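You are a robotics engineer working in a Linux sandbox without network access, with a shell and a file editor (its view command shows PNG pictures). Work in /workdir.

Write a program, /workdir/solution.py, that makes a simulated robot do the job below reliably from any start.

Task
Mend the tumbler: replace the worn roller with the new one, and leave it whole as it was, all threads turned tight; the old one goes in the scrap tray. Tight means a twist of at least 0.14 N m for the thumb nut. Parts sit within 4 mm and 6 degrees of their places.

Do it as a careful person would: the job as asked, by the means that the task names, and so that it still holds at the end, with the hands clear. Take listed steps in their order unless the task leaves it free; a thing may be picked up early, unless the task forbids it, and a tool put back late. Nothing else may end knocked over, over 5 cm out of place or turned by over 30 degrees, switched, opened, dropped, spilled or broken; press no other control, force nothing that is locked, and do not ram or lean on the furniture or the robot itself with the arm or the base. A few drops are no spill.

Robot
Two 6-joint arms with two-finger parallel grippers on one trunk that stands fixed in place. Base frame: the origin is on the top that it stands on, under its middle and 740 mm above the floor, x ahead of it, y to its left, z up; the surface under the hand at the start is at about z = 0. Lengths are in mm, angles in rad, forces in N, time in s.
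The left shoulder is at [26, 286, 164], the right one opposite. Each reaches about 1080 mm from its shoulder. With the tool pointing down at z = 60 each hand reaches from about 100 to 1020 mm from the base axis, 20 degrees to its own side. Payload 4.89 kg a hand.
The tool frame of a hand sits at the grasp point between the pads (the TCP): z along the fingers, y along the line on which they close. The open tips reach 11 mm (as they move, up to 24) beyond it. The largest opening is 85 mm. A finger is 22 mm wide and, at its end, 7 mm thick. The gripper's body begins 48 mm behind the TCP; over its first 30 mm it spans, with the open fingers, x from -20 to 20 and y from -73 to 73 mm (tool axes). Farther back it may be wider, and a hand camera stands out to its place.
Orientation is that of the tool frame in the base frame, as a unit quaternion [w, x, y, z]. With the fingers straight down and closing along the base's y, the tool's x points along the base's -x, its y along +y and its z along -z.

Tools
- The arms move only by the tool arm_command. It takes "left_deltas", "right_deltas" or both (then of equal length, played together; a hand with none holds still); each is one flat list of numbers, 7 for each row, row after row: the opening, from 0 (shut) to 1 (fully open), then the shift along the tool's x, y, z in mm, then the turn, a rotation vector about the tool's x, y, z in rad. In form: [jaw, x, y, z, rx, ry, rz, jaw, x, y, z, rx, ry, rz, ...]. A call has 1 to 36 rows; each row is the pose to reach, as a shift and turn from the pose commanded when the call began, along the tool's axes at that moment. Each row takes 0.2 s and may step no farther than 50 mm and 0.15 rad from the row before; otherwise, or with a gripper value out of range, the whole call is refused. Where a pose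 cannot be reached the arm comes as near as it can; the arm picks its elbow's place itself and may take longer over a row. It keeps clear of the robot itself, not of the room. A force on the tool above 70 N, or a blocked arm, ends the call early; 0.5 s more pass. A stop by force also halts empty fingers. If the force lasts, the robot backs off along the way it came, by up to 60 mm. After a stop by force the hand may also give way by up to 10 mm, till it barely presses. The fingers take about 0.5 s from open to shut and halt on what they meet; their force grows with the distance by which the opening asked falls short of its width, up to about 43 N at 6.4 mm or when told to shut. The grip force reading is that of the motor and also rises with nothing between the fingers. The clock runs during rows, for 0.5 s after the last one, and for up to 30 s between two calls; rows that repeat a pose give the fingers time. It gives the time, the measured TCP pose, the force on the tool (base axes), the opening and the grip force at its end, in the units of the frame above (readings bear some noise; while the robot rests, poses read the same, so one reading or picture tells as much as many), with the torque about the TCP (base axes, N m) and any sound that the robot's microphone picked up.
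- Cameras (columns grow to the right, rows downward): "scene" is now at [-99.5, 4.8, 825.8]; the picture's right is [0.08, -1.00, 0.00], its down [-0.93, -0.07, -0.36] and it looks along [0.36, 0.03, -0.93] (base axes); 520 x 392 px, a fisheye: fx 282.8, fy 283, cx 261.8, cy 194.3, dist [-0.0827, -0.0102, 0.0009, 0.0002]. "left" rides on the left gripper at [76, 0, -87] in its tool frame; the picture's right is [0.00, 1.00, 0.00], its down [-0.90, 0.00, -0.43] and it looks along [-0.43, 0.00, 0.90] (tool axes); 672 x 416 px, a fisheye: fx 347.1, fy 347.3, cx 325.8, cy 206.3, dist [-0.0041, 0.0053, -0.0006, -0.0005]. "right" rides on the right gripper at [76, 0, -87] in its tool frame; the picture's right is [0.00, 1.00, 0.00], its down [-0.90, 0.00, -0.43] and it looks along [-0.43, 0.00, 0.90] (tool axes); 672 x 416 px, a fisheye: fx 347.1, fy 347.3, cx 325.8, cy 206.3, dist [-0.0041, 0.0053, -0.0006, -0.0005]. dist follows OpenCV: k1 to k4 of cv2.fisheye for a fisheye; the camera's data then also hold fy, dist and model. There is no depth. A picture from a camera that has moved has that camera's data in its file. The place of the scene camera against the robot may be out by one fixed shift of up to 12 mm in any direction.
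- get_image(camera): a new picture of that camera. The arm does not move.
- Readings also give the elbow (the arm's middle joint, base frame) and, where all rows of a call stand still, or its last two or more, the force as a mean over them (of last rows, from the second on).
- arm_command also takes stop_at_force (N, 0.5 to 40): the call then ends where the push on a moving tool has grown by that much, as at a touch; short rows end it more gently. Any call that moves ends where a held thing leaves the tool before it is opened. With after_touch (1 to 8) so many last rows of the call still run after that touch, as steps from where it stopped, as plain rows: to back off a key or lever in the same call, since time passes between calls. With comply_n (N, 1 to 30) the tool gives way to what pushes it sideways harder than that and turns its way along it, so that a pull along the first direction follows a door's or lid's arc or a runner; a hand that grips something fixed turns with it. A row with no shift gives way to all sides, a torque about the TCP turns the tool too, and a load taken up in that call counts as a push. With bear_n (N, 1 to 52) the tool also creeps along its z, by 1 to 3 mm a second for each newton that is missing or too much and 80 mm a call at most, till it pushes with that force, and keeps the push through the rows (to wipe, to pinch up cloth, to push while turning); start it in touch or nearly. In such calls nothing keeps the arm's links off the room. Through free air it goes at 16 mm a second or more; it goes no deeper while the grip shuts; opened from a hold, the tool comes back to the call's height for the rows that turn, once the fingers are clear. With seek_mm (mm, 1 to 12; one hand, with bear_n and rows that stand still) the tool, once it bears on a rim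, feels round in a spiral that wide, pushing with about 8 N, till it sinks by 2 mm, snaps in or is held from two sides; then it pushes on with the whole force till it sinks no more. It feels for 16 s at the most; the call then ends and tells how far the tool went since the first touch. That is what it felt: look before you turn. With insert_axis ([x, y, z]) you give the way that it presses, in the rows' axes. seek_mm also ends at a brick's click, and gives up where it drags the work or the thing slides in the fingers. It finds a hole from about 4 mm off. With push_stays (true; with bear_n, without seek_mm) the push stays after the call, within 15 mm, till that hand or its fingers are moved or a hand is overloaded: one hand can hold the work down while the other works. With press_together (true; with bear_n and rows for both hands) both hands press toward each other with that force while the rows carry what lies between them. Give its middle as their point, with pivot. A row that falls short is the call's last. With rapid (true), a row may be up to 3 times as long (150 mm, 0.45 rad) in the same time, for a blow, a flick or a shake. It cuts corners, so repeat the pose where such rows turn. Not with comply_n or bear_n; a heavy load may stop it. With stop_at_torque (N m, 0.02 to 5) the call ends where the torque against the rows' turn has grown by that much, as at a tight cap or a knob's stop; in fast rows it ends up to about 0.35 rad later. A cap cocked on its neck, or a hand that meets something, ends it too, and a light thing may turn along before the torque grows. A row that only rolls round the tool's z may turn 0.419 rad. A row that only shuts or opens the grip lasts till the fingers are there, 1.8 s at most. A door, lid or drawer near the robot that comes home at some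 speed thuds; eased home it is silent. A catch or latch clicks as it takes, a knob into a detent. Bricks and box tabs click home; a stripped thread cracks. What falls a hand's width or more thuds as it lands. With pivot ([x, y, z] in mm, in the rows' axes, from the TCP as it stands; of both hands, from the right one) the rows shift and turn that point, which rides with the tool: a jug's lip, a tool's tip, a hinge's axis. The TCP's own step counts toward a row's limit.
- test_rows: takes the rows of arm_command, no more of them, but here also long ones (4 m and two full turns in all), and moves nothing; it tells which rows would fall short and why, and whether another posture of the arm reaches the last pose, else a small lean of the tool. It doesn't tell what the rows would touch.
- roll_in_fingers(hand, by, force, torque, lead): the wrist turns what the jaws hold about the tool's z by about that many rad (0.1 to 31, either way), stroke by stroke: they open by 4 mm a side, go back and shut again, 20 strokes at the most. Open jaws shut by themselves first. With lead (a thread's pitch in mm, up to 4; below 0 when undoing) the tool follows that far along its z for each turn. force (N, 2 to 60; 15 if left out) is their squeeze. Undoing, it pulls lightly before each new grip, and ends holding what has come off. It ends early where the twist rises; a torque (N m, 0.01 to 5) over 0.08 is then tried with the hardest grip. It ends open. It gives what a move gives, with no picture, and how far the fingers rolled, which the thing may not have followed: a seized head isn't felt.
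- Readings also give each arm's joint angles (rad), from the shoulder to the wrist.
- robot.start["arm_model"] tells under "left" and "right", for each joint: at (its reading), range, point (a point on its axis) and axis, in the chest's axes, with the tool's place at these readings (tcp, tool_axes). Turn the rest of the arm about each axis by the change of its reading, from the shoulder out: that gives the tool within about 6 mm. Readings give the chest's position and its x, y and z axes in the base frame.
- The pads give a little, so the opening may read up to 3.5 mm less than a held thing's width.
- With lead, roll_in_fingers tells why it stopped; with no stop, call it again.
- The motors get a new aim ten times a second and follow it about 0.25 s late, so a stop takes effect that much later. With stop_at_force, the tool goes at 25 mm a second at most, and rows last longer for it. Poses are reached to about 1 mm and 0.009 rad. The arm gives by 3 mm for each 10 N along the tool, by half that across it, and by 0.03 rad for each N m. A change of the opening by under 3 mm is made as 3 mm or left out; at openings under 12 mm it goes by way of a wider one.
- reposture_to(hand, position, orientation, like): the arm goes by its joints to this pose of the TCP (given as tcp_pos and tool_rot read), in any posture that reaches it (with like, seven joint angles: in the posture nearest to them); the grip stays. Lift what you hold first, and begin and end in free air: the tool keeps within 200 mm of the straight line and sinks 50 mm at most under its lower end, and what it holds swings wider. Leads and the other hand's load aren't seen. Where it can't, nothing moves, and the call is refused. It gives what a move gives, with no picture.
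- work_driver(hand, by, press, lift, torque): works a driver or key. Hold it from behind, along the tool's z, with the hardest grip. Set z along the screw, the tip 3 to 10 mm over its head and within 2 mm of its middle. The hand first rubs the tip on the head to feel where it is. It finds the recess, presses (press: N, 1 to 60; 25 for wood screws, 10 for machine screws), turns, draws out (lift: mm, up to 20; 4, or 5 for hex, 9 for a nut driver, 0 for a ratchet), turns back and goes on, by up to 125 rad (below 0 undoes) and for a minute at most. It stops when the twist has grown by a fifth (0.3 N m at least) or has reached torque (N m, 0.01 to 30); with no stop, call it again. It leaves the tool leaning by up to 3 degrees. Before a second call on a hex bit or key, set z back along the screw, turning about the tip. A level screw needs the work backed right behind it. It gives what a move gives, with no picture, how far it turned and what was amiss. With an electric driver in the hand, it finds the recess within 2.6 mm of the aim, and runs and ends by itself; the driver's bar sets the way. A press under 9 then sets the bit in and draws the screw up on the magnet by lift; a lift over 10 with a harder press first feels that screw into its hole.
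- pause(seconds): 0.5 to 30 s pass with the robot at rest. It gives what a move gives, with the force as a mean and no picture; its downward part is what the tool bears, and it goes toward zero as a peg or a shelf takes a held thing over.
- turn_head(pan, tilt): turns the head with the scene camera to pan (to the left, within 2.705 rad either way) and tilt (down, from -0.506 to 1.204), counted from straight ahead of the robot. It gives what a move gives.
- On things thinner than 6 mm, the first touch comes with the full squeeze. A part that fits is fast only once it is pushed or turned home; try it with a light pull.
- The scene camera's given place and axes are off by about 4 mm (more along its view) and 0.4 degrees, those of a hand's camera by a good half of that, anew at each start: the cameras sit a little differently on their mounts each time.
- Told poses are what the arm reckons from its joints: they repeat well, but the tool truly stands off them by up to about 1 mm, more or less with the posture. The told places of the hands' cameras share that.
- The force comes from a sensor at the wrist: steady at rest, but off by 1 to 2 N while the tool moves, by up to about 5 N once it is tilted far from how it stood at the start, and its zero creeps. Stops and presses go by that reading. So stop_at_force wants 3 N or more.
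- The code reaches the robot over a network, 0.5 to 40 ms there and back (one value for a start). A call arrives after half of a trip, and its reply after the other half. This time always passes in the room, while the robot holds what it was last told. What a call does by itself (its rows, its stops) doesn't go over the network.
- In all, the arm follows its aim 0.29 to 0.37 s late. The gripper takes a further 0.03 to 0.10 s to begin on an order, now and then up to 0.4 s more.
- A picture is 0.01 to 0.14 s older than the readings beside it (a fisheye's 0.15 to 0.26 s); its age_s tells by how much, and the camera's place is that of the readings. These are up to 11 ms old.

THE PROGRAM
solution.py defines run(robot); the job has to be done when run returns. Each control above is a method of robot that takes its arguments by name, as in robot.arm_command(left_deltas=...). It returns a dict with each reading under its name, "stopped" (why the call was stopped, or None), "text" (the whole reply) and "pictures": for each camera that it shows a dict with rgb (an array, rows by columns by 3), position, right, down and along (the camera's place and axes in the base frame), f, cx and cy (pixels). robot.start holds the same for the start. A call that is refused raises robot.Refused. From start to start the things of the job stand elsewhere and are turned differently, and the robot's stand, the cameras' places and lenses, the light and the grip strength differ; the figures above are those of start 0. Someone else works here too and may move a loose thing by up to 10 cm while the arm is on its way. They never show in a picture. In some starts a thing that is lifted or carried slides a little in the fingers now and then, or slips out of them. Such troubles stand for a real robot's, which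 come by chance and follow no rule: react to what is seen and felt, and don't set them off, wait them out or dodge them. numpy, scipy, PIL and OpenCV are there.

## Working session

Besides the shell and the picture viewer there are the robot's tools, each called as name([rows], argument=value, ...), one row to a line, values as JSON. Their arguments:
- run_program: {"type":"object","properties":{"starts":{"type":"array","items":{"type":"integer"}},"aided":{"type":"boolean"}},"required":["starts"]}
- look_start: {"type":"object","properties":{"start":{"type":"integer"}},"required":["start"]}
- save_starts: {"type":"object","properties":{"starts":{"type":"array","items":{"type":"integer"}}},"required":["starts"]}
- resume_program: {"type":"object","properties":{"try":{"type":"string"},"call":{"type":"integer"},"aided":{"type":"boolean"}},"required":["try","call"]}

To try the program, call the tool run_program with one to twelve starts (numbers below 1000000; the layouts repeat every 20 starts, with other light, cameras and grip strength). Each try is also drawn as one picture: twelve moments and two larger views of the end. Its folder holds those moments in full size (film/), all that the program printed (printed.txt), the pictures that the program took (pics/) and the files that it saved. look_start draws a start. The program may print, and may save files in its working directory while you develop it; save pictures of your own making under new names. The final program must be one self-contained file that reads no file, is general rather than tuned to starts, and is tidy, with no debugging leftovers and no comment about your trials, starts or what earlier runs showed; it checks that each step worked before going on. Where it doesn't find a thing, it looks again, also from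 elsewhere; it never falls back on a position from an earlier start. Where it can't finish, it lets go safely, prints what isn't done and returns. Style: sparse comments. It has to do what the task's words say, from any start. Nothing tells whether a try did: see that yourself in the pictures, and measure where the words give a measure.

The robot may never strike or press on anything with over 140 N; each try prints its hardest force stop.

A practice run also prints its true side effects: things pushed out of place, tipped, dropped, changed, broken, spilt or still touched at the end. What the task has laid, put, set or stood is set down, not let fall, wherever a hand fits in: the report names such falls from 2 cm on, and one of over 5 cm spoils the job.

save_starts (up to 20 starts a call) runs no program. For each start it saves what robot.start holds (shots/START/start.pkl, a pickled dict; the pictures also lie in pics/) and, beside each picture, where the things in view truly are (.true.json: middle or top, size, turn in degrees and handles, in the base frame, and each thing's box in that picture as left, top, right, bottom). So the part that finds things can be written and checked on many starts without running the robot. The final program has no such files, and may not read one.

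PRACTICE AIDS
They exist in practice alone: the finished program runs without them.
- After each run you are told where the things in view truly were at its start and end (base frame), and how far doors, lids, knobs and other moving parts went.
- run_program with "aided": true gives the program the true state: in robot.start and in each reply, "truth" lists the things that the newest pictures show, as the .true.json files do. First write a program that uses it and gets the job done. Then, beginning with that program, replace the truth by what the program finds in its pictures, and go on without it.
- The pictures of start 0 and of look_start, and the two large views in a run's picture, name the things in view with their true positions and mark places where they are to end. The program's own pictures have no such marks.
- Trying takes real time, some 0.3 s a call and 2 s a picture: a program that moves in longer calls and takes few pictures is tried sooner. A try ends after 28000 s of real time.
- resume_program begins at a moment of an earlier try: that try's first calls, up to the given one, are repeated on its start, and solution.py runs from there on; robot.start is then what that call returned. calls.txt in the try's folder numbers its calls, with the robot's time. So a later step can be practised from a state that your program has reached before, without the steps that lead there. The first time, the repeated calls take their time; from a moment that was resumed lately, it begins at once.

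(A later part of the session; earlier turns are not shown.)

run_program(starts=[17,19,0,1,8,9,14,7], aided=true)

```text
start 17: the program ran to its end; ended at 392 s after 245 calls; force stops 0; side effects: none; picture: runs/017_start17/film.png
truly, at the start (base frame, mm): rock tumbler base middle [366.0, -13.0, 51.0], turned -52.0 degrees; black idle roller middle [381.0, 5.0, 70.0], turned -52.0 degrees; new roller middle [144.0, 219.0, 16.0], turned 27.0 degrees; bearing keeper middle [325.0, 41.0, 83.0], turned -52.0 degrees; bearing keeper middle [401.0, -58.0, 83.0], turned -52.0 degrees; tumbler barrel middle [363.0, -9.0, 101.0], turned -52.0 degrees; thumb nut middle [325.0, 41.0, 97.0], turned -52.0 degrees; thumb nut middle [401.0, -58.0, 97.0], turned -52.0 degrees; worn roller middle [349.0, -26.0, 70.0], turned -52.0 degrees; scrap tray top [401.0, 215.0, 4.0], turned -90.0 degrees; leaflet middle [581.0, 16.0, 133.0], turned -90.0 degrees; scrap tray middle [401.0, 215.0, 14.0], turned -90.0 degrees; steel parts tray middle [351.0, -245.0, 7.0], turned -90.0 degrees; purple amethyst sprig middle [488.0, -440.0, 36.0], turned -90.0 degrees; orange carnelian sprig middle [427.0, -440.0, 36.0], turned -90.0 degrees; orange carnelian sprig middle [366.0, -440.0, 36.0], turned -90.0 degrees
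truly, at the end (base frame, mm): rock tumbler base middle [366.0, -13.0, 51.0], turned -52.0 degrees; black idle roller middle [381.0, 5.0, 70.0], turned -52.0 degrees; new roller middle [144.0, 219.0, 16.0], turned 27.0 degrees; bearing keeper middle [325.0, 41.0, 83.0], turned -52.0 degrees; bearing keeper middle [401.0, -58.0, 83.0], turned -52.0 degrees; tumbler barrel middle [363.0, -9.0, 100.0], turned -52.0 degrees; thumb nut middle [325.0, 41.0, 97.0], turned -52.0 degrees; thumb nut middle [401.0, -58.0, 97.0], turned -52.0 degrees; worn roller middle [348.0, -26.0, 70.0], turned -52.0 degrees; scrap tray top [401.0, 215.0, 4.0], turned -90.0 degrees; orange carnelian sprig middle [427.0, -440.0, 36.0], turned -90.0 degrees; orange carnelian sprig middle [366.0, -440.0, 36.0], turned -90.0 degrees; purple amethyst sprig middle [488.0, -440.0, 36.0], turned -90.0 degrees; green aventurine sprig middle [427.0, -500.0, 36.0], turned -90.0 degrees; yellow citrine sprig middle [366.0, -500.0, 36.0], turned -90.0 degrees; red garnet sprig middle [488.0, -500.0, 36.0], turned -90.0 degrees
remove barrel: the fingers did not close on it; remove barrel: the fingers did not close on it; remove barrel: the fingers did not close on it; remove barrel: the fingers did not close on it; remove barrel: the fingers did not close on it; Stopped: too many tries have failed. Not done: remove barrel, remove t

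start 19: the program ran to its end; ended at 405 s after 245 calls; force stops 0; side effects: none; picture: runs/017_start19/film.png
truly, at the start (base frame, mm): rock tumbler base middle [225.0, -81.0, 51.0], turned -131.0 degrees; black idle roller middle [245.0, -92.0, 70.0], turned -131.0 degrees; new roller middle [116.0, 141.0, 12.0], turned -109.0 degrees; bearing keeper middle [269.0, -30.0, 83.0], turned -131.0 degrees; bearing keeper middle [188.0, -125.0, 83.0], turned -131.0 degrees; tumbler barrel middle [229.0, -78.0, 101.0], turned -131.0 degrees; thumb nut middle [269.0, -30.0, 97.0], turned -131.0 degrees; thumb nut middle [188.0, -125.0, 97.0], turned -131.0 degrees; worn roller middle [209.0, -67.0, 70.0], turned -131.0 degrees; scrap tray top [301.0, 165.0, 4.0], turned -90.0 degrees; leaflet middle [509.0, 24.0, 133.0], turned -88.0 degrees; purple amethyst sprig middle [388.0, -490.0, 36.0], turned -90.0 degrees; orange carnelian sprig middle [327.0, -490.0, 36.0], turned -90.0 degrees; steel parts tray middle [251.0, -295.0, 7.0], turned -90.0 degrees; red garnet sprig middle [388.0, -550.0, 36.0], turned -90.0 degrees; leaflet middle [530.0, -600.0, 133.0], turned -90.0 degrees
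truly, at the end (base frame, mm): rock tumbler base middle [225.0, -81.0, 51.0], turned -131.0 degrees; black idle roller middle [246.0, -92.0, 70.0], turned -131.0 degrees; new roller middle [116.0, 141.0, 12.0], turned -109.0 degrees; bearing keeper middle [269.0, -30.0, 83.0], turned -131.0 degrees; bearing keeper middle [188.0, -125.0, 83.0], turned -131.0 degrees; tumbler barrel middle [227.0, -79.0, 100.0], turned -131.0 degrees; thumb nut middle [269.0, -30.0, 97.0], turned -130.0 degrees; thumb nut middle [188.0, -125.0, 97.0], turned -130.0 degrees; worn roller middle [209.0, -66.0, 70.0], turned -131.0 degrees; scrap tray top [301.0, 165.0, 4.0], turned -90.0 degrees; purple amethyst sprig middle [388.0, -490.0, 36.0], turned -90.0 degrees; orange carnelian sprig middle [327.0, -490.0, 36.0], turned -90.0 degrees; red garnet sprig middle [388.0, -550.0, 36.0], turned -90.0 degrees; green aventurine sprig middle [327.0, -550.0, 36.0], turned -90.0 degrees; orange carnelian sprig middle [266.0, -490.0, 36.0], turned -90.0 degrees; leaflet middle [530.0, -600.0, 133.0], turned -90.0 degrees
remove barrel: the fingers did not close on it; remove barrel: the fingers did not close on it; remove barrel: the fingers did not close on it; remove barrel: the fingers did not close on it; remove barrel: the fingers did not close on it; Stopped: too many tries have failed. Not done: remove barrel, remove t

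start 0: the program ran to its end; ended at 390 s after 245 calls; force stops 0; side effects: none; picture: runs/017_start0/film.png
truly, at the start (base frame, mm): rock tumbler base middle [397.0, -76.0, 51.0], turned -136.0 degrees; black idle roller middle [416.0, -89.0, 70.0], turned -136.0 degrees; new roller middle [219.0, 15.0, 12.0], turned -86.0 degrees; bearing keeper middle [445.0, -29.0, 83.0], turned -135.0 degrees; bearing keeper middle [357.0, -116.0, 83.0], turned -136.0 degrees; tumbler barrel middle [401.0, -73.0, 101.0], turned -136.0 degrees; thumb nut middle [445.0, -29.0, 97.0], turned -136.0 degrees; thumb nut middle [357.0, -116.0, 97.0], turned -136.0 degrees; worn roller middle [382.0, -60.0, 70.0], turned -136.0 degrees; scrap tray top [401.0, 165.0, 4.0], turned -90.0 degrees; leaflet middle [620.0, -50.0, 133.0], turned -90.0 degrees; purple amethyst sprig middle [488.0, -490.0, 36.0], turned -90.0 degrees; orange carnelian sprig middle [427.0, -490.0, 36.0], turned -90.0 degrees; scrap tray middle [401.0, 165.0, 14.0], turned -90.0 degrees; red garnet sprig middle [488.0, -550.0, 36.0], turned -90.0 degrees; orange carnelian sprig middle [366.0, -490.0, 36.0], turned -90.0 degrees
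truly, at the end (base frame, mm): rock tumbler base middle [397.0, -76.0, 51.0], turned -136.0 degrees; black idle roller middle [417.0, -89.0, 70.0], turned -136.0 degrees; new roller middle [219.0, 15.0, 12.0], turned -86.0 degrees; bearing keeper middle [445.0, -29.0, 83.0], turned -135.0 degrees; bearing keeper middle [357.0, -116.0, 83.0], turned -136.0 degrees; tumbler barrel middle [399.0, -74.0, 100.0], turned -136.0 degrees; thumb nut middle [445.0, -29.0, 97.0], turned -135.0 degrees; thumb nut middle [357.0, -116.0, 97.0], turned -135.0 degrees; worn roller middle [382.0, -60.0, 70.0], turned -136.0 degrees; scrap tray top [401.0, 165.0, 4.0], turned -90.0 degrees; orange carnelian sprig middle [427.0, -490.0, 36.0], turned -90.0 degrees; orange carnelian sprig middle [366.0, -490.0, 36.0], turned -90.0 degrees; purple amethyst sprig middle [488.0, -490.0, 36.0], turned -90.0 degrees; green aventurine sprig middle [305.0, -490.0, 36.0], turned -90.0 degrees; green aventurine sprig middle [427.0, -550.0, 36.0], turned -90.0 degrees; yellow citrine sprig middle [366.0, -550.0, 36.0], turned -90.0 degrees
remove barrel: the fingers did not close on it; remove barrel: the fingers did not close on it; remove barrel: the fingers did not close on it; remove barrel: the fingers did not close on it; remove barrel: the fingers did not close on it; Stopped: too many tries have failed. Not done: remove barrel, remove t

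start 1: the program ran to its end; ended at 383 s after 245 calls; force stops 0; side effects: none; picture: runs/017_start1/film.png
truly, at the start (base frame, mm): rock tumbler base middle [338.0, -60.0, 51.0], turned -88.0 degrees; black idle roller middle [360.0, -54.0, 70.0], turned -88.0 degrees; new roller middle [162.0, 110.0, 17.0], turned 139.0 degrees; bearing keeper middle [336.0, 8.0, 83.0], turned -88.0 degrees; bearing keeper middle [340.0, -117.0, 83.0], turned -88.0 degrees; tumbler barrel middle [338.0, -55.0, 101.0], turned -88.0 degrees; thumb nut middle [336.0, 7.0, 97.0], turned -88.0 degrees; thumb nut middle [340.0, -117.0, 97.0], turned -88.0 degrees; worn roller middle [316.0, -60.0, 70.0], turned -88.0 degrees; scrap tray top [401.0, 165.0, 4.0], turned -90.0 degrees; leaflet middle [616.0, -9.0, 133.0], turned -91.0 degrees; scrap tray middle [401.0, 165.0, 14.0], turned -90.0 degrees; purple amethyst sprig middle [488.0, -490.0, 36.0], turned -90.0 degrees; steel parts tray middle [351.0, -295.0, 7.0], turned -90.0 degrees; orange carnelian sprig middle [427.0, -490.0, 36.0], turned -90.0 degrees; red garnet sprig middle [488.0, -550.0, 36.0], turned -90.0 degrees
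truly, at the end (base frame, mm): rock tumbler base middle [338.0, -60.0, 51.0], turned -88.0 degrees; black idle roller middle [360.0, -54.0, 70.0], turned -88.0 degrees; new roller middle [162.0, 110.0, 17.0], turned 139.0 degrees; bearing keeper middle [336.0, 8.0, 83.0], turned -88.0 degrees; bearing keeper middle [340.0, -117.0, 83.0], turned -88.0 degrees; tumbler barrel middle [337.0, -56.0, 100.0], turned -88.0 degrees; thumb nut middle [336.0, 7.0, 97.0], turned -88.0 degrees; thumb nut middle [340.0, -117.0, 97.0], turned -88.0 degrees; worn roller middle [316.0, -60.0, 70.0], turned -88.0 degrees; scrap tray top [401.0, 165.0, 4.0], turned -90.0 degrees; orange carnelian sprig middle [427.0, -490.0, 36.0], turned -90.0 degrees; orange carnelian sprig middle [366.0, -490.0, 36.0], turned -90.0 degrees; purple amethyst sprig middle [488.0, -490.0, 36.0], turned -90.0 degrees; green aventurine sprig middle [305.0, -490.0, 36.0], turned -90.0 degrees; green aventurine sprig middle [427.0, -550.0, 36.0], turned -90.0 degrees; yellow citrine sprig middle [366.0, -550.0, 36.0], turned -90.0 degrees
remove barrel: the fingers did not close on it; remove barrel: the fingers did not close on it; remove barrel: the fingers did not close on it; remove barrel: the fingers did not close on it; remove barrel: the fingers did not close on it; Stopped: too many tries have failed. Not done: remove barrel, remove t

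start 8: the program ran to its end; ended at 383 s after 245 calls; force stops 0; side effects: none; picture: runs/017_start8/film.png
truly, at the start (base frame, mm): rock tumbler base middle [417.0, -61.0, 51.0], turned -81.0 degrees; black idle roller middle [438.0, -53.0, 70.0], turned -81.0 degrees; new roller middle [226.0, 224.0, 12.0], turned -83.0 degrees; bearing keeper middle [406.0, 5.0, 83.0], turned -81.0 degrees; bearing keeper middle [426.0, -117.0, 83.0], turned -81.0 degrees; tumbler barrel middle [416.0, -56.0, 101.0], turned -81.0 degrees; thumb nut middle [406.0, 5.0, 97.0], turned -81.0 degrees; thumb nut middle [426.0, -117.0, 97.0], turned -81.0 degrees; worn roller middle [395.0, -64.0, 70.0], turned -81.0 degrees; scrap tray top [401.0, 165.0, 4.0], turned -90.0 degrees; leaflet middle [615.0, -39.0, 133.0], turned -89.0 degrees; scrap tray middle [401.0, 165.0, 14.0], turned -90.0 degrees; purple amethyst sprig middle [488.0, -490.0, 36.0], turned -90.0 degrees; orange carnelian sprig middle [427.0, -490.0, 36.0], turned -90.0 degrees; steel parts tray middle [351.0, -295.0, 7.0], turned -90.0 degrees; roller cradle middle [281.0, 155.0, 13.0], turned -90.0 degrees
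truly, at the end (base frame, mm): rock tumbler base middle [417.0, -61.0, 51.0], turned -81.0 degrees; black idle roller middle [438.0, -53.0, 70.0], turned -81.0 degrees; new roller middle [226.0, 224.0, 12.0], turned -83.0 degrees; bearing keeper middle [406.0, 5.0, 83.0], turned -81.0 degrees; bearing keeper middle [426.0, -117.0, 83.0], turned -81.0 degrees; tumbler barrel middle [416.0, -56.0, 100.0], turned -81.0 degrees; thumb nut middle [426.0, -117.0, 97.0], turned -81.0 degrees; worn roller middle [395.0, -64.0, 70.0], turned -81.0 degrees; scrap tray top [401.0, 165.0, 4.0], turned -90.0 degrees; orange carnelian sprig middle [427.0, -490.0, 36.0], turned -90.0 degrees; orange carnelian sprig middle [366.0, -490.0, 36.0], turned -90.0 degrees; purple amethyst sprig middle [488.0, -490.0, 36.0], turned -90.0 degrees; green aventurine sprig middle [305.0, -490.0, 36.0], turned -90.0 degrees; green aventurine sprig middle [427.0, -550.0, 36.0], turned -90.0 degrees; yellow citrine sprig middle [366.0, -550.0, 36.0], turned -90.0 degrees; red garnet sprig middle [488.0, -550.0, 36.0], turned -90.0 degrees
remove barrel: the fingers did not close on it; remove barrel: the fingers did not close on it; remove barrel: the fingers did not close on it; remove barrel: the fingers did not close on it; remove barrel: the fingers did not close on it; Stopped: too many tries have failed. Not done: remove barrel, remove t

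start 9: the program ran to its end; ended at 1289 s after 588 calls; force stops 0; side effects: none; picture: runs/017_start9/film.png
truly, at the start (base frame, mm): rock tumbler base middle [217.0, -13.0, 51.0], turned -89.0 degrees; black idle roller middle [239.0, -8.0, 70.0], turned -89.0 degrees; new roller middle [221.0, 187.0, 17.0], turned 161.0 degrees; bearing keeper middle [216.0, 54.0, 83.0], turned -89.0 degrees; bearing keeper middle [218.0, -70.0, 83.0], turned -89.0 degrees; tumbler barrel middle [217.0, -8.0, 101.0], turned -89.0 degrees; thumb nut middle [216.0, 54.0, 97.0], turned -89.0 degrees; thumb nut middle [218.0, -70.0, 97.0], turned -89.0 degrees; worn roller middle [195.0, -13.0, 70.0], turned -89.0 degrees; scrap tray top [416.0, 99.0, 4.0], turned 83.0 degrees; leaflet middle [615.0, -87.0, 133.0], turned -90.0 degrees; steel parts tray middle [351.0, -295.0, 7.0], turned -90.0 degrees; purple amethyst sprig middle [488.0, -490.0, 36.0], turned -90.0 degrees; orange carnelian sprig middle [427.0, -490.0, 36.0], turned -90.0 degrees; orange carnelian sprig middle [366.0, -490.0, 36.0], turned -90.0 degrees; scrap tray middle [416.0, 99.0, 14.0], turned 83.0 degrees
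truly, at the end (base frame, mm): rock tumbler base middle [216.0, -13.0, 51.0], turned -89.0 degrees; black idle roller middle [238.0, -9.0, 70.0], turned -89.0 degrees; new roller middle [221.0, 187.0, 17.0], turned 161.0 degrees; bearing keeper middle [295.0, -308.0, 12.0], turned -90.0 degrees; bearing keeper middle [307.0, -240.0, 12.0], turned -90.0 degrees; tumbler barrel middle [403.0, -348.0, 32.0], turned 0.0 degrees; thumb nut middle [421.0, -283.0, 10.0], turned 180.0 degrees; thumb nut middle [391.0, -242.0, 10.0], turned 180.0 degrees; worn roller middle [279.0, 24.0, 59.0], turned -29.0 degrees; scrap tray top [416.0, 99.0, 4.0], turned 83.0 degrees; orange carnelian sprig middle [427.0, -490.0, 36.0], turned -90.0 degrees; orange carnelian sprig middle [366.0, -490.0, 36.0], turned -90.0 degrees; purple amethyst sprig middle [488.0, -490.0, 36.0], turned -90.0 degrees; green aventurine sprig middle [305.0, -490.0, 36.0], turned -90.0 degrees; green aventurine sprig middle [427.0, -550.0, 36.0], turned -90.0 degrees; yellow citrine sprig middle [366.0, -550.0, 36.0], turned -90.0 degrees
remove worn roller: the fingers met something; remove worn roller: the fingers met something; remove worn roller: the fingers met something; remove worn roller: the fingers met something; remove worn roller: it does not keep still; Stopped: too many tries have failed. Not done: remove worn roller, ins

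start 14: the program ran to its end; ended at 384 s after 245 calls; force stops 0; side effects: none; picture: runs/017_start14/film.png
truly, at the start (base frame, mm): rock tumbler base middle [399.0, -74.0, 51.0], turned -95.0 degrees; black idle roller middle [422.0, -72.0, 70.0], turned -95.0 degrees; new roller middle [156.0, 85.0, 12.0], turned 86.0 degrees; bearing keeper middle [405.0, -7.0, 83.0], turned -95.0 degrees; bearing keeper middle [394.0, -131.0, 83.0], turned -95.0 degrees; tumbler barrel middle [400.0, -69.0, 101.0], turned -95.0 degrees; thumb nut middle [405.0, -8.0, 97.0], turned -95.0 degrees; thumb nut middle [394.0, -131.0, 97.0], turned -95.0 degrees; worn roller middle [378.0, -72.0, 70.0], turned -95.0 degrees; scrap tray top [375.0, 184.0, 4.0], turned 94.0 degrees; leaflet middle [601.0, -51.0, 133.0], turned -91.0 degrees; steel parts tray middle [351.0, -295.0, 7.0], turned -90.0 degrees; purple amethyst sprig middle [488.0, -490.0, 36.0], turned -90.0 degrees; scrap tray middle [375.0, 184.0, 14.0], turned 94.0 degrees; orange carnelian sprig middle [427.0, -490.0, 36.0], turned -90.0 degrees; orange carnelian sprig middle [366.0, -490.0, 36.0], turned -90.0 degrees
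truly, at the end (base frame, mm): rock tumbler base middle [399.0, -74.0, 51.0], turned -95.0 degrees; black idle roller middle [422.0, -72.0, 70.0], turned -95.0 degrees; new roller middle [156.0, 85.0, 12.0], turned 86.0 degrees; bearing keeper middle [405.0, -7.0, 83.0], turned -95.0 degrees; bearing keeper middle [394.0, -131.0, 83.0], turned -95.0 degrees; tumbler barrel middle [400.0, -70.0, 100.0], turned -95.0 degrees; thumb nut middle [405.0, -8.0, 97.0], turned -95.0 degrees; thumb nut middle [394.0, -131.0, 97.0], turned -95.0 degrees; worn roller middle [377.0, -72.0, 70.0], turned -95.0 degrees; scrap tray top [375.0, 184.0, 4.0], turned 94.0 degrees; orange carnelian sprig middle [427.0, -490.0, 36.0], turned -90.0 degrees; orange carnelian sprig middle [366.0, -490.0, 36.0], turned -90.0 degrees; purple amethyst sprig middle [488.0, -490.0, 36.0], turned -90.0 degrees; green aventurine sprig middle [305.0, -490.0, 36.0], turned -90.0 degrees; green aventurine sprig middle [427.0, -550.0, 36.0], turned -90.0 degrees; yellow citrine sprig middle [366.0, -550.0, 36.0], turned -90.0 degrees
remove barrel: the fingers did not close on it; remove barrel: the fingers did not close on it; remove barrel: the fingers did not close on it; remove barrel: the fingers did not close on it; remove barrel: the fingers did not close on it; Stopped: too many tries have failed. Not done: remove barrel, remove t

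start 7: the program ran to its end; ended at 383 s after 245 calls; force stops 0; side effects: none; picture: runs/017_start7/film.png
truly, at the start (base frame, mm): rock tumbler base middle [238.0, -20.0, 51.0], turned -53.0 degrees; black idle roller middle [253.0, -3.0, 70.0], turned -53.0 degrees; new roller middle [267.0, 244.0, 12.0], turned 90.0 degrees; bearing keeper middle [198.0, 34.0, 83.0], turned -53.0 degrees; bearing keeper middle [272.0, -66.0, 83.0], turned -53.0 degrees; tumbler barrel middle [235.0, -16.0, 101.0], turned -53.0 degrees; thumb nut middle [198.0, 34.0, 97.0], turned -53.0 degrees; thumb nut middle [272.0, -66.0, 97.0], turned -53.0 degrees; worn roller middle [220.0, -33.0, 70.0], turned -53.0 degrees; scrap tray top [401.0, 165.0, 4.0], turned -90.0 degrees; leaflet middle [615.0, -107.0, 133.0], turned -88.0 degrees; scrap tray middle [401.0, 165.0, 14.0], turned -90.0 degrees; roller cradle middle [309.0, 197.0, 13.0], turned -88.0 degrees; steel parts tray middle [351.0, -295.0, 7.0], turned -90.0 degrees
truly, at the end (base frame, mm): rock tumbler base middle [238.0, -20.0, 51.0], turned -53.0 degrees; black idle roller middle [253.0, -3.0, 70.0], turned -53.0 degrees; new roller middle [267.0, 244.0, 12.0], turned 90.0 degrees; bearing keeper middle [198.0, 34.0, 83.0], turned -53.0 degrees; bearing keeper middle [272.0, -66.0, 83.0], turned -53.0 degrees; tumbler barrel middle [235.0, -17.0, 100.0], turned -53.0 degrees; thumb nut middle [198.0, 34.0, 97.0], turned -53.0 degrees; thumb nut middle [272.0, -66.0, 97.0], turned -53.0 degrees; worn roller middle [220.0, -34.0, 70.0], turned -53.0 degrees; scrap tray top [401.0, 165.0, 4.0], turned -90.0 degrees; orange carnelian sprig middle [427.0, -490.0, 36.0], turned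 -90.0 degrees; orange carnelian sprig middle [366.0, -490.0, 36.0], turned -90.0 degrees; purple amethyst sprig middle [488.0, -490.0, 36.0], turned -90.0 degrees; green aventurine sprig middle [305.0, -490.0, 36.0], turned -90.0 degrees; green aventurine sprig middle [427.0, -550.0, 36.0], turned -90.0 degrees; yellow citrine sprig middle [366.0, -550.0, 36.0], turned -90.0 degrees
remove barrel: the fingers did not close on it; remove barrel: the fingers did not close on it; remove barrel: the fingers did not close on it; remove barrel: the fingers did not close on it; remove barrel: the fingers did not close on it; Stopped: too many tries have failed. Not done: remove barrel, remove t
```

```bash
cd /workdir/runs; for d in 014_*; do grep -A1 "around barrel" $d/out.txt | grep -o "gap.*" | tr '\n' ' '; done; echo; grep -h "took" 014_*/out.txt | grep -o "gap.*" | sort -k2 -n | uniq -c | awk '{printf "%s:%s ",$3,$1}'; echo; grep -c "did not close" 017_start9/out.txt; grep -h -A1 "around barrel" 017_start9/out.txt | tail -3;  grep -n "" 017_start9/out.txt | sed -n '/INJECTED/,$p' | grep -v "== " | head -24 | cut -c1-170
```

```text
gap 50.8 gap 50.8 gap 50.5 gap 50.5 gap 50.0 gap 50.0 gap 49.6 gap 49.6 gap 49.6 gap 49.6 gap 50.4 gap 50.4 gap 50.4 gap 50.4 gap 50.1 gap 50.1 gap 49.9 gap 49.9 gap 50.5 gap 50.5 
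15.8:8 15.9:4 16.0:16 16.1:12 19.1:1 19.2:2 19.4:1 19.5:4 19.6:4 19.7:5 20.0:2 20.2:1 21.1:19 21.2:20 21.6:1 49.6:4 49.9:2 50.0:2 50.1:2 50.4:4 50.5:4 50.8:2 
13
--
  #24 around barrel right [] yaw -1.56 [ 0.   0.   0.   0.  55.6  0. ] err [-0.7 -0.2  1.6] -0 tilt 0/3
  took [ 0.1 -0.   9.6] gap 51.1
134:INJECTED drop worn roller [295.1  38.6 148.5  -0.2   0.   -0. ]
135:remove worn roller: injected drop
137:  820 #40 sight worn roller True q [0.12, 0.08, '..', 10, 0.33] [267.6  29.8  65.8] err [-11.9   6.    5. ] -178 tilt 1/47
138:  827 #41 sight worn roller False q [0.15, 0.18, '..', 10, 0.25] [267.6  29.8  65.8] err [-11.9   6.    5. ] -178 tilt 1/47
139:  832 #42 sight worn roller True q [0.19, 0.13, '..', 10, 0.32] [270.4  28.6  63.1] err [-8.9  5.2  2. ] 177 tilt 0/47
140:  832 #43 sight worn roller True q [0.15, 0.15, '..', 10, 0.33] [270.6  28.6  63. ] err [-8.7  5.2  1.8] 177 tilt 2/47
141:  839 #44 sight worn roller False q [0.11, 0.09, '..', 12, 0.24] [270.6  28.6  63. ] err [-8.7  5.2  1.8] 177 tilt 2/47
142:  844 #45 sight worn roller True q [0.29, 0.06, '..', 8, 0.36] [262.8  31.3  63.6] err [-16.9   7.1   2.2] -173 tilt 5/47
143:  850 #46 sight worn roller False q [0.22, 0.05, '..', 10, 0.22] [262.8  31.3  63.6] err [-16.9   7.1   2.2] -173 tilt 5/47
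144:  854 #47 sight worn roller True q [0.47, 0.18, '..', 12, 0.51] [271.5  59.2  16.9] err [ -6.8  37.  -44.1] 158 tilt 1/47
146:  860 #48 sight worn roller False q [0.08, 0.05, '..', 9, 0.11] [271.5  59.2  16.9] err [ -6.8  37.  -44.1] 158 tilt 1/47
147:  864 #49 sight worn roller True q [0.06, 0.3, '..', 13, 0.3] [281.3   6.3  15.8] err [  1.3 -19.2 -44.9] -157 tilt 4/47
148:  868 #50 sight worn roller False q [0.16, 0.05, '..', 13, 0.23] [281.3   6.3  15.8] err [  1.3 -19.2 -44.9] -157 tilt 4/47
149:  873 #51 sight worn roller False q [0.26, 0.26, '..', 13, 0.27] [281.3   6.3  15.8] err [  1.3 -19.2 -44.9] -157 tilt 4/47
150:  878 #52 sight worn roller False q [0.16, 0.19, '..', 11, 0.29] [281.3   6.3  15.8] err [  1.3 -19.2 -44.9] -157 tilt 4/47
151:  878 #53 sight worn roller True q [0.18, 0.15, '..', 12, 0.3] [269.5  31.7  59.2] err [-9.   9.3 -1.4] 162 tilt 5/47
152:  885 #54 sight worn roller False q [0.2, 0.08, '..', 12, 0.27] [269.5  31.7  59.2] err [-9.   9.3 -1.4] 162 tilt 5/47
153:  890 #55 sight worn roller False q [0.19, 0.09, '..', 12, 0.29] [269.5  31.7  59.2] err [-9.   9.3 -1.4] 162 tilt 5/47
154:  895 #56 sight worn roller False q [0.09, 0.05, '..', 12, 0.24] [269.5  31.7  59.2] err [-9.   9.3 -1.4] 162 tilt 5/47
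155:  900 #57 sight worn roller True q [0.28, 0.06, '..', 8, 0.39] [264.5  30.5  63.7] err [-6.   2.6  1.8] 5 tilt 11/47
156:  905 #58 sight worn roller False q [0.19, 0.17, '..', 13, 0.26] [264.5  30.5  63.7] err [-6.   2.6  1.8] 5 tilt 11/47
157:  909 #59 sight worn roller False q [0.26, 0.27, '..', 13, 0.27] [264.5  30.5  63.7] err [-6.   2.6  1.8] 5 tilt 11/47
158:  914 #60 sight worn roller False q [0.15, 0.18, '..', 9, 0.26] [264.5  30.5  63.7] err [-6.   2.6  1.8] 5 tilt 11/47
159:  914 #61 sight worn roller False q [0.18, 0.05, '..', 8, 0.27] [264.5  30.5  63.7] err [-6.   2.6  1.8] 5 tilt 11/47
```

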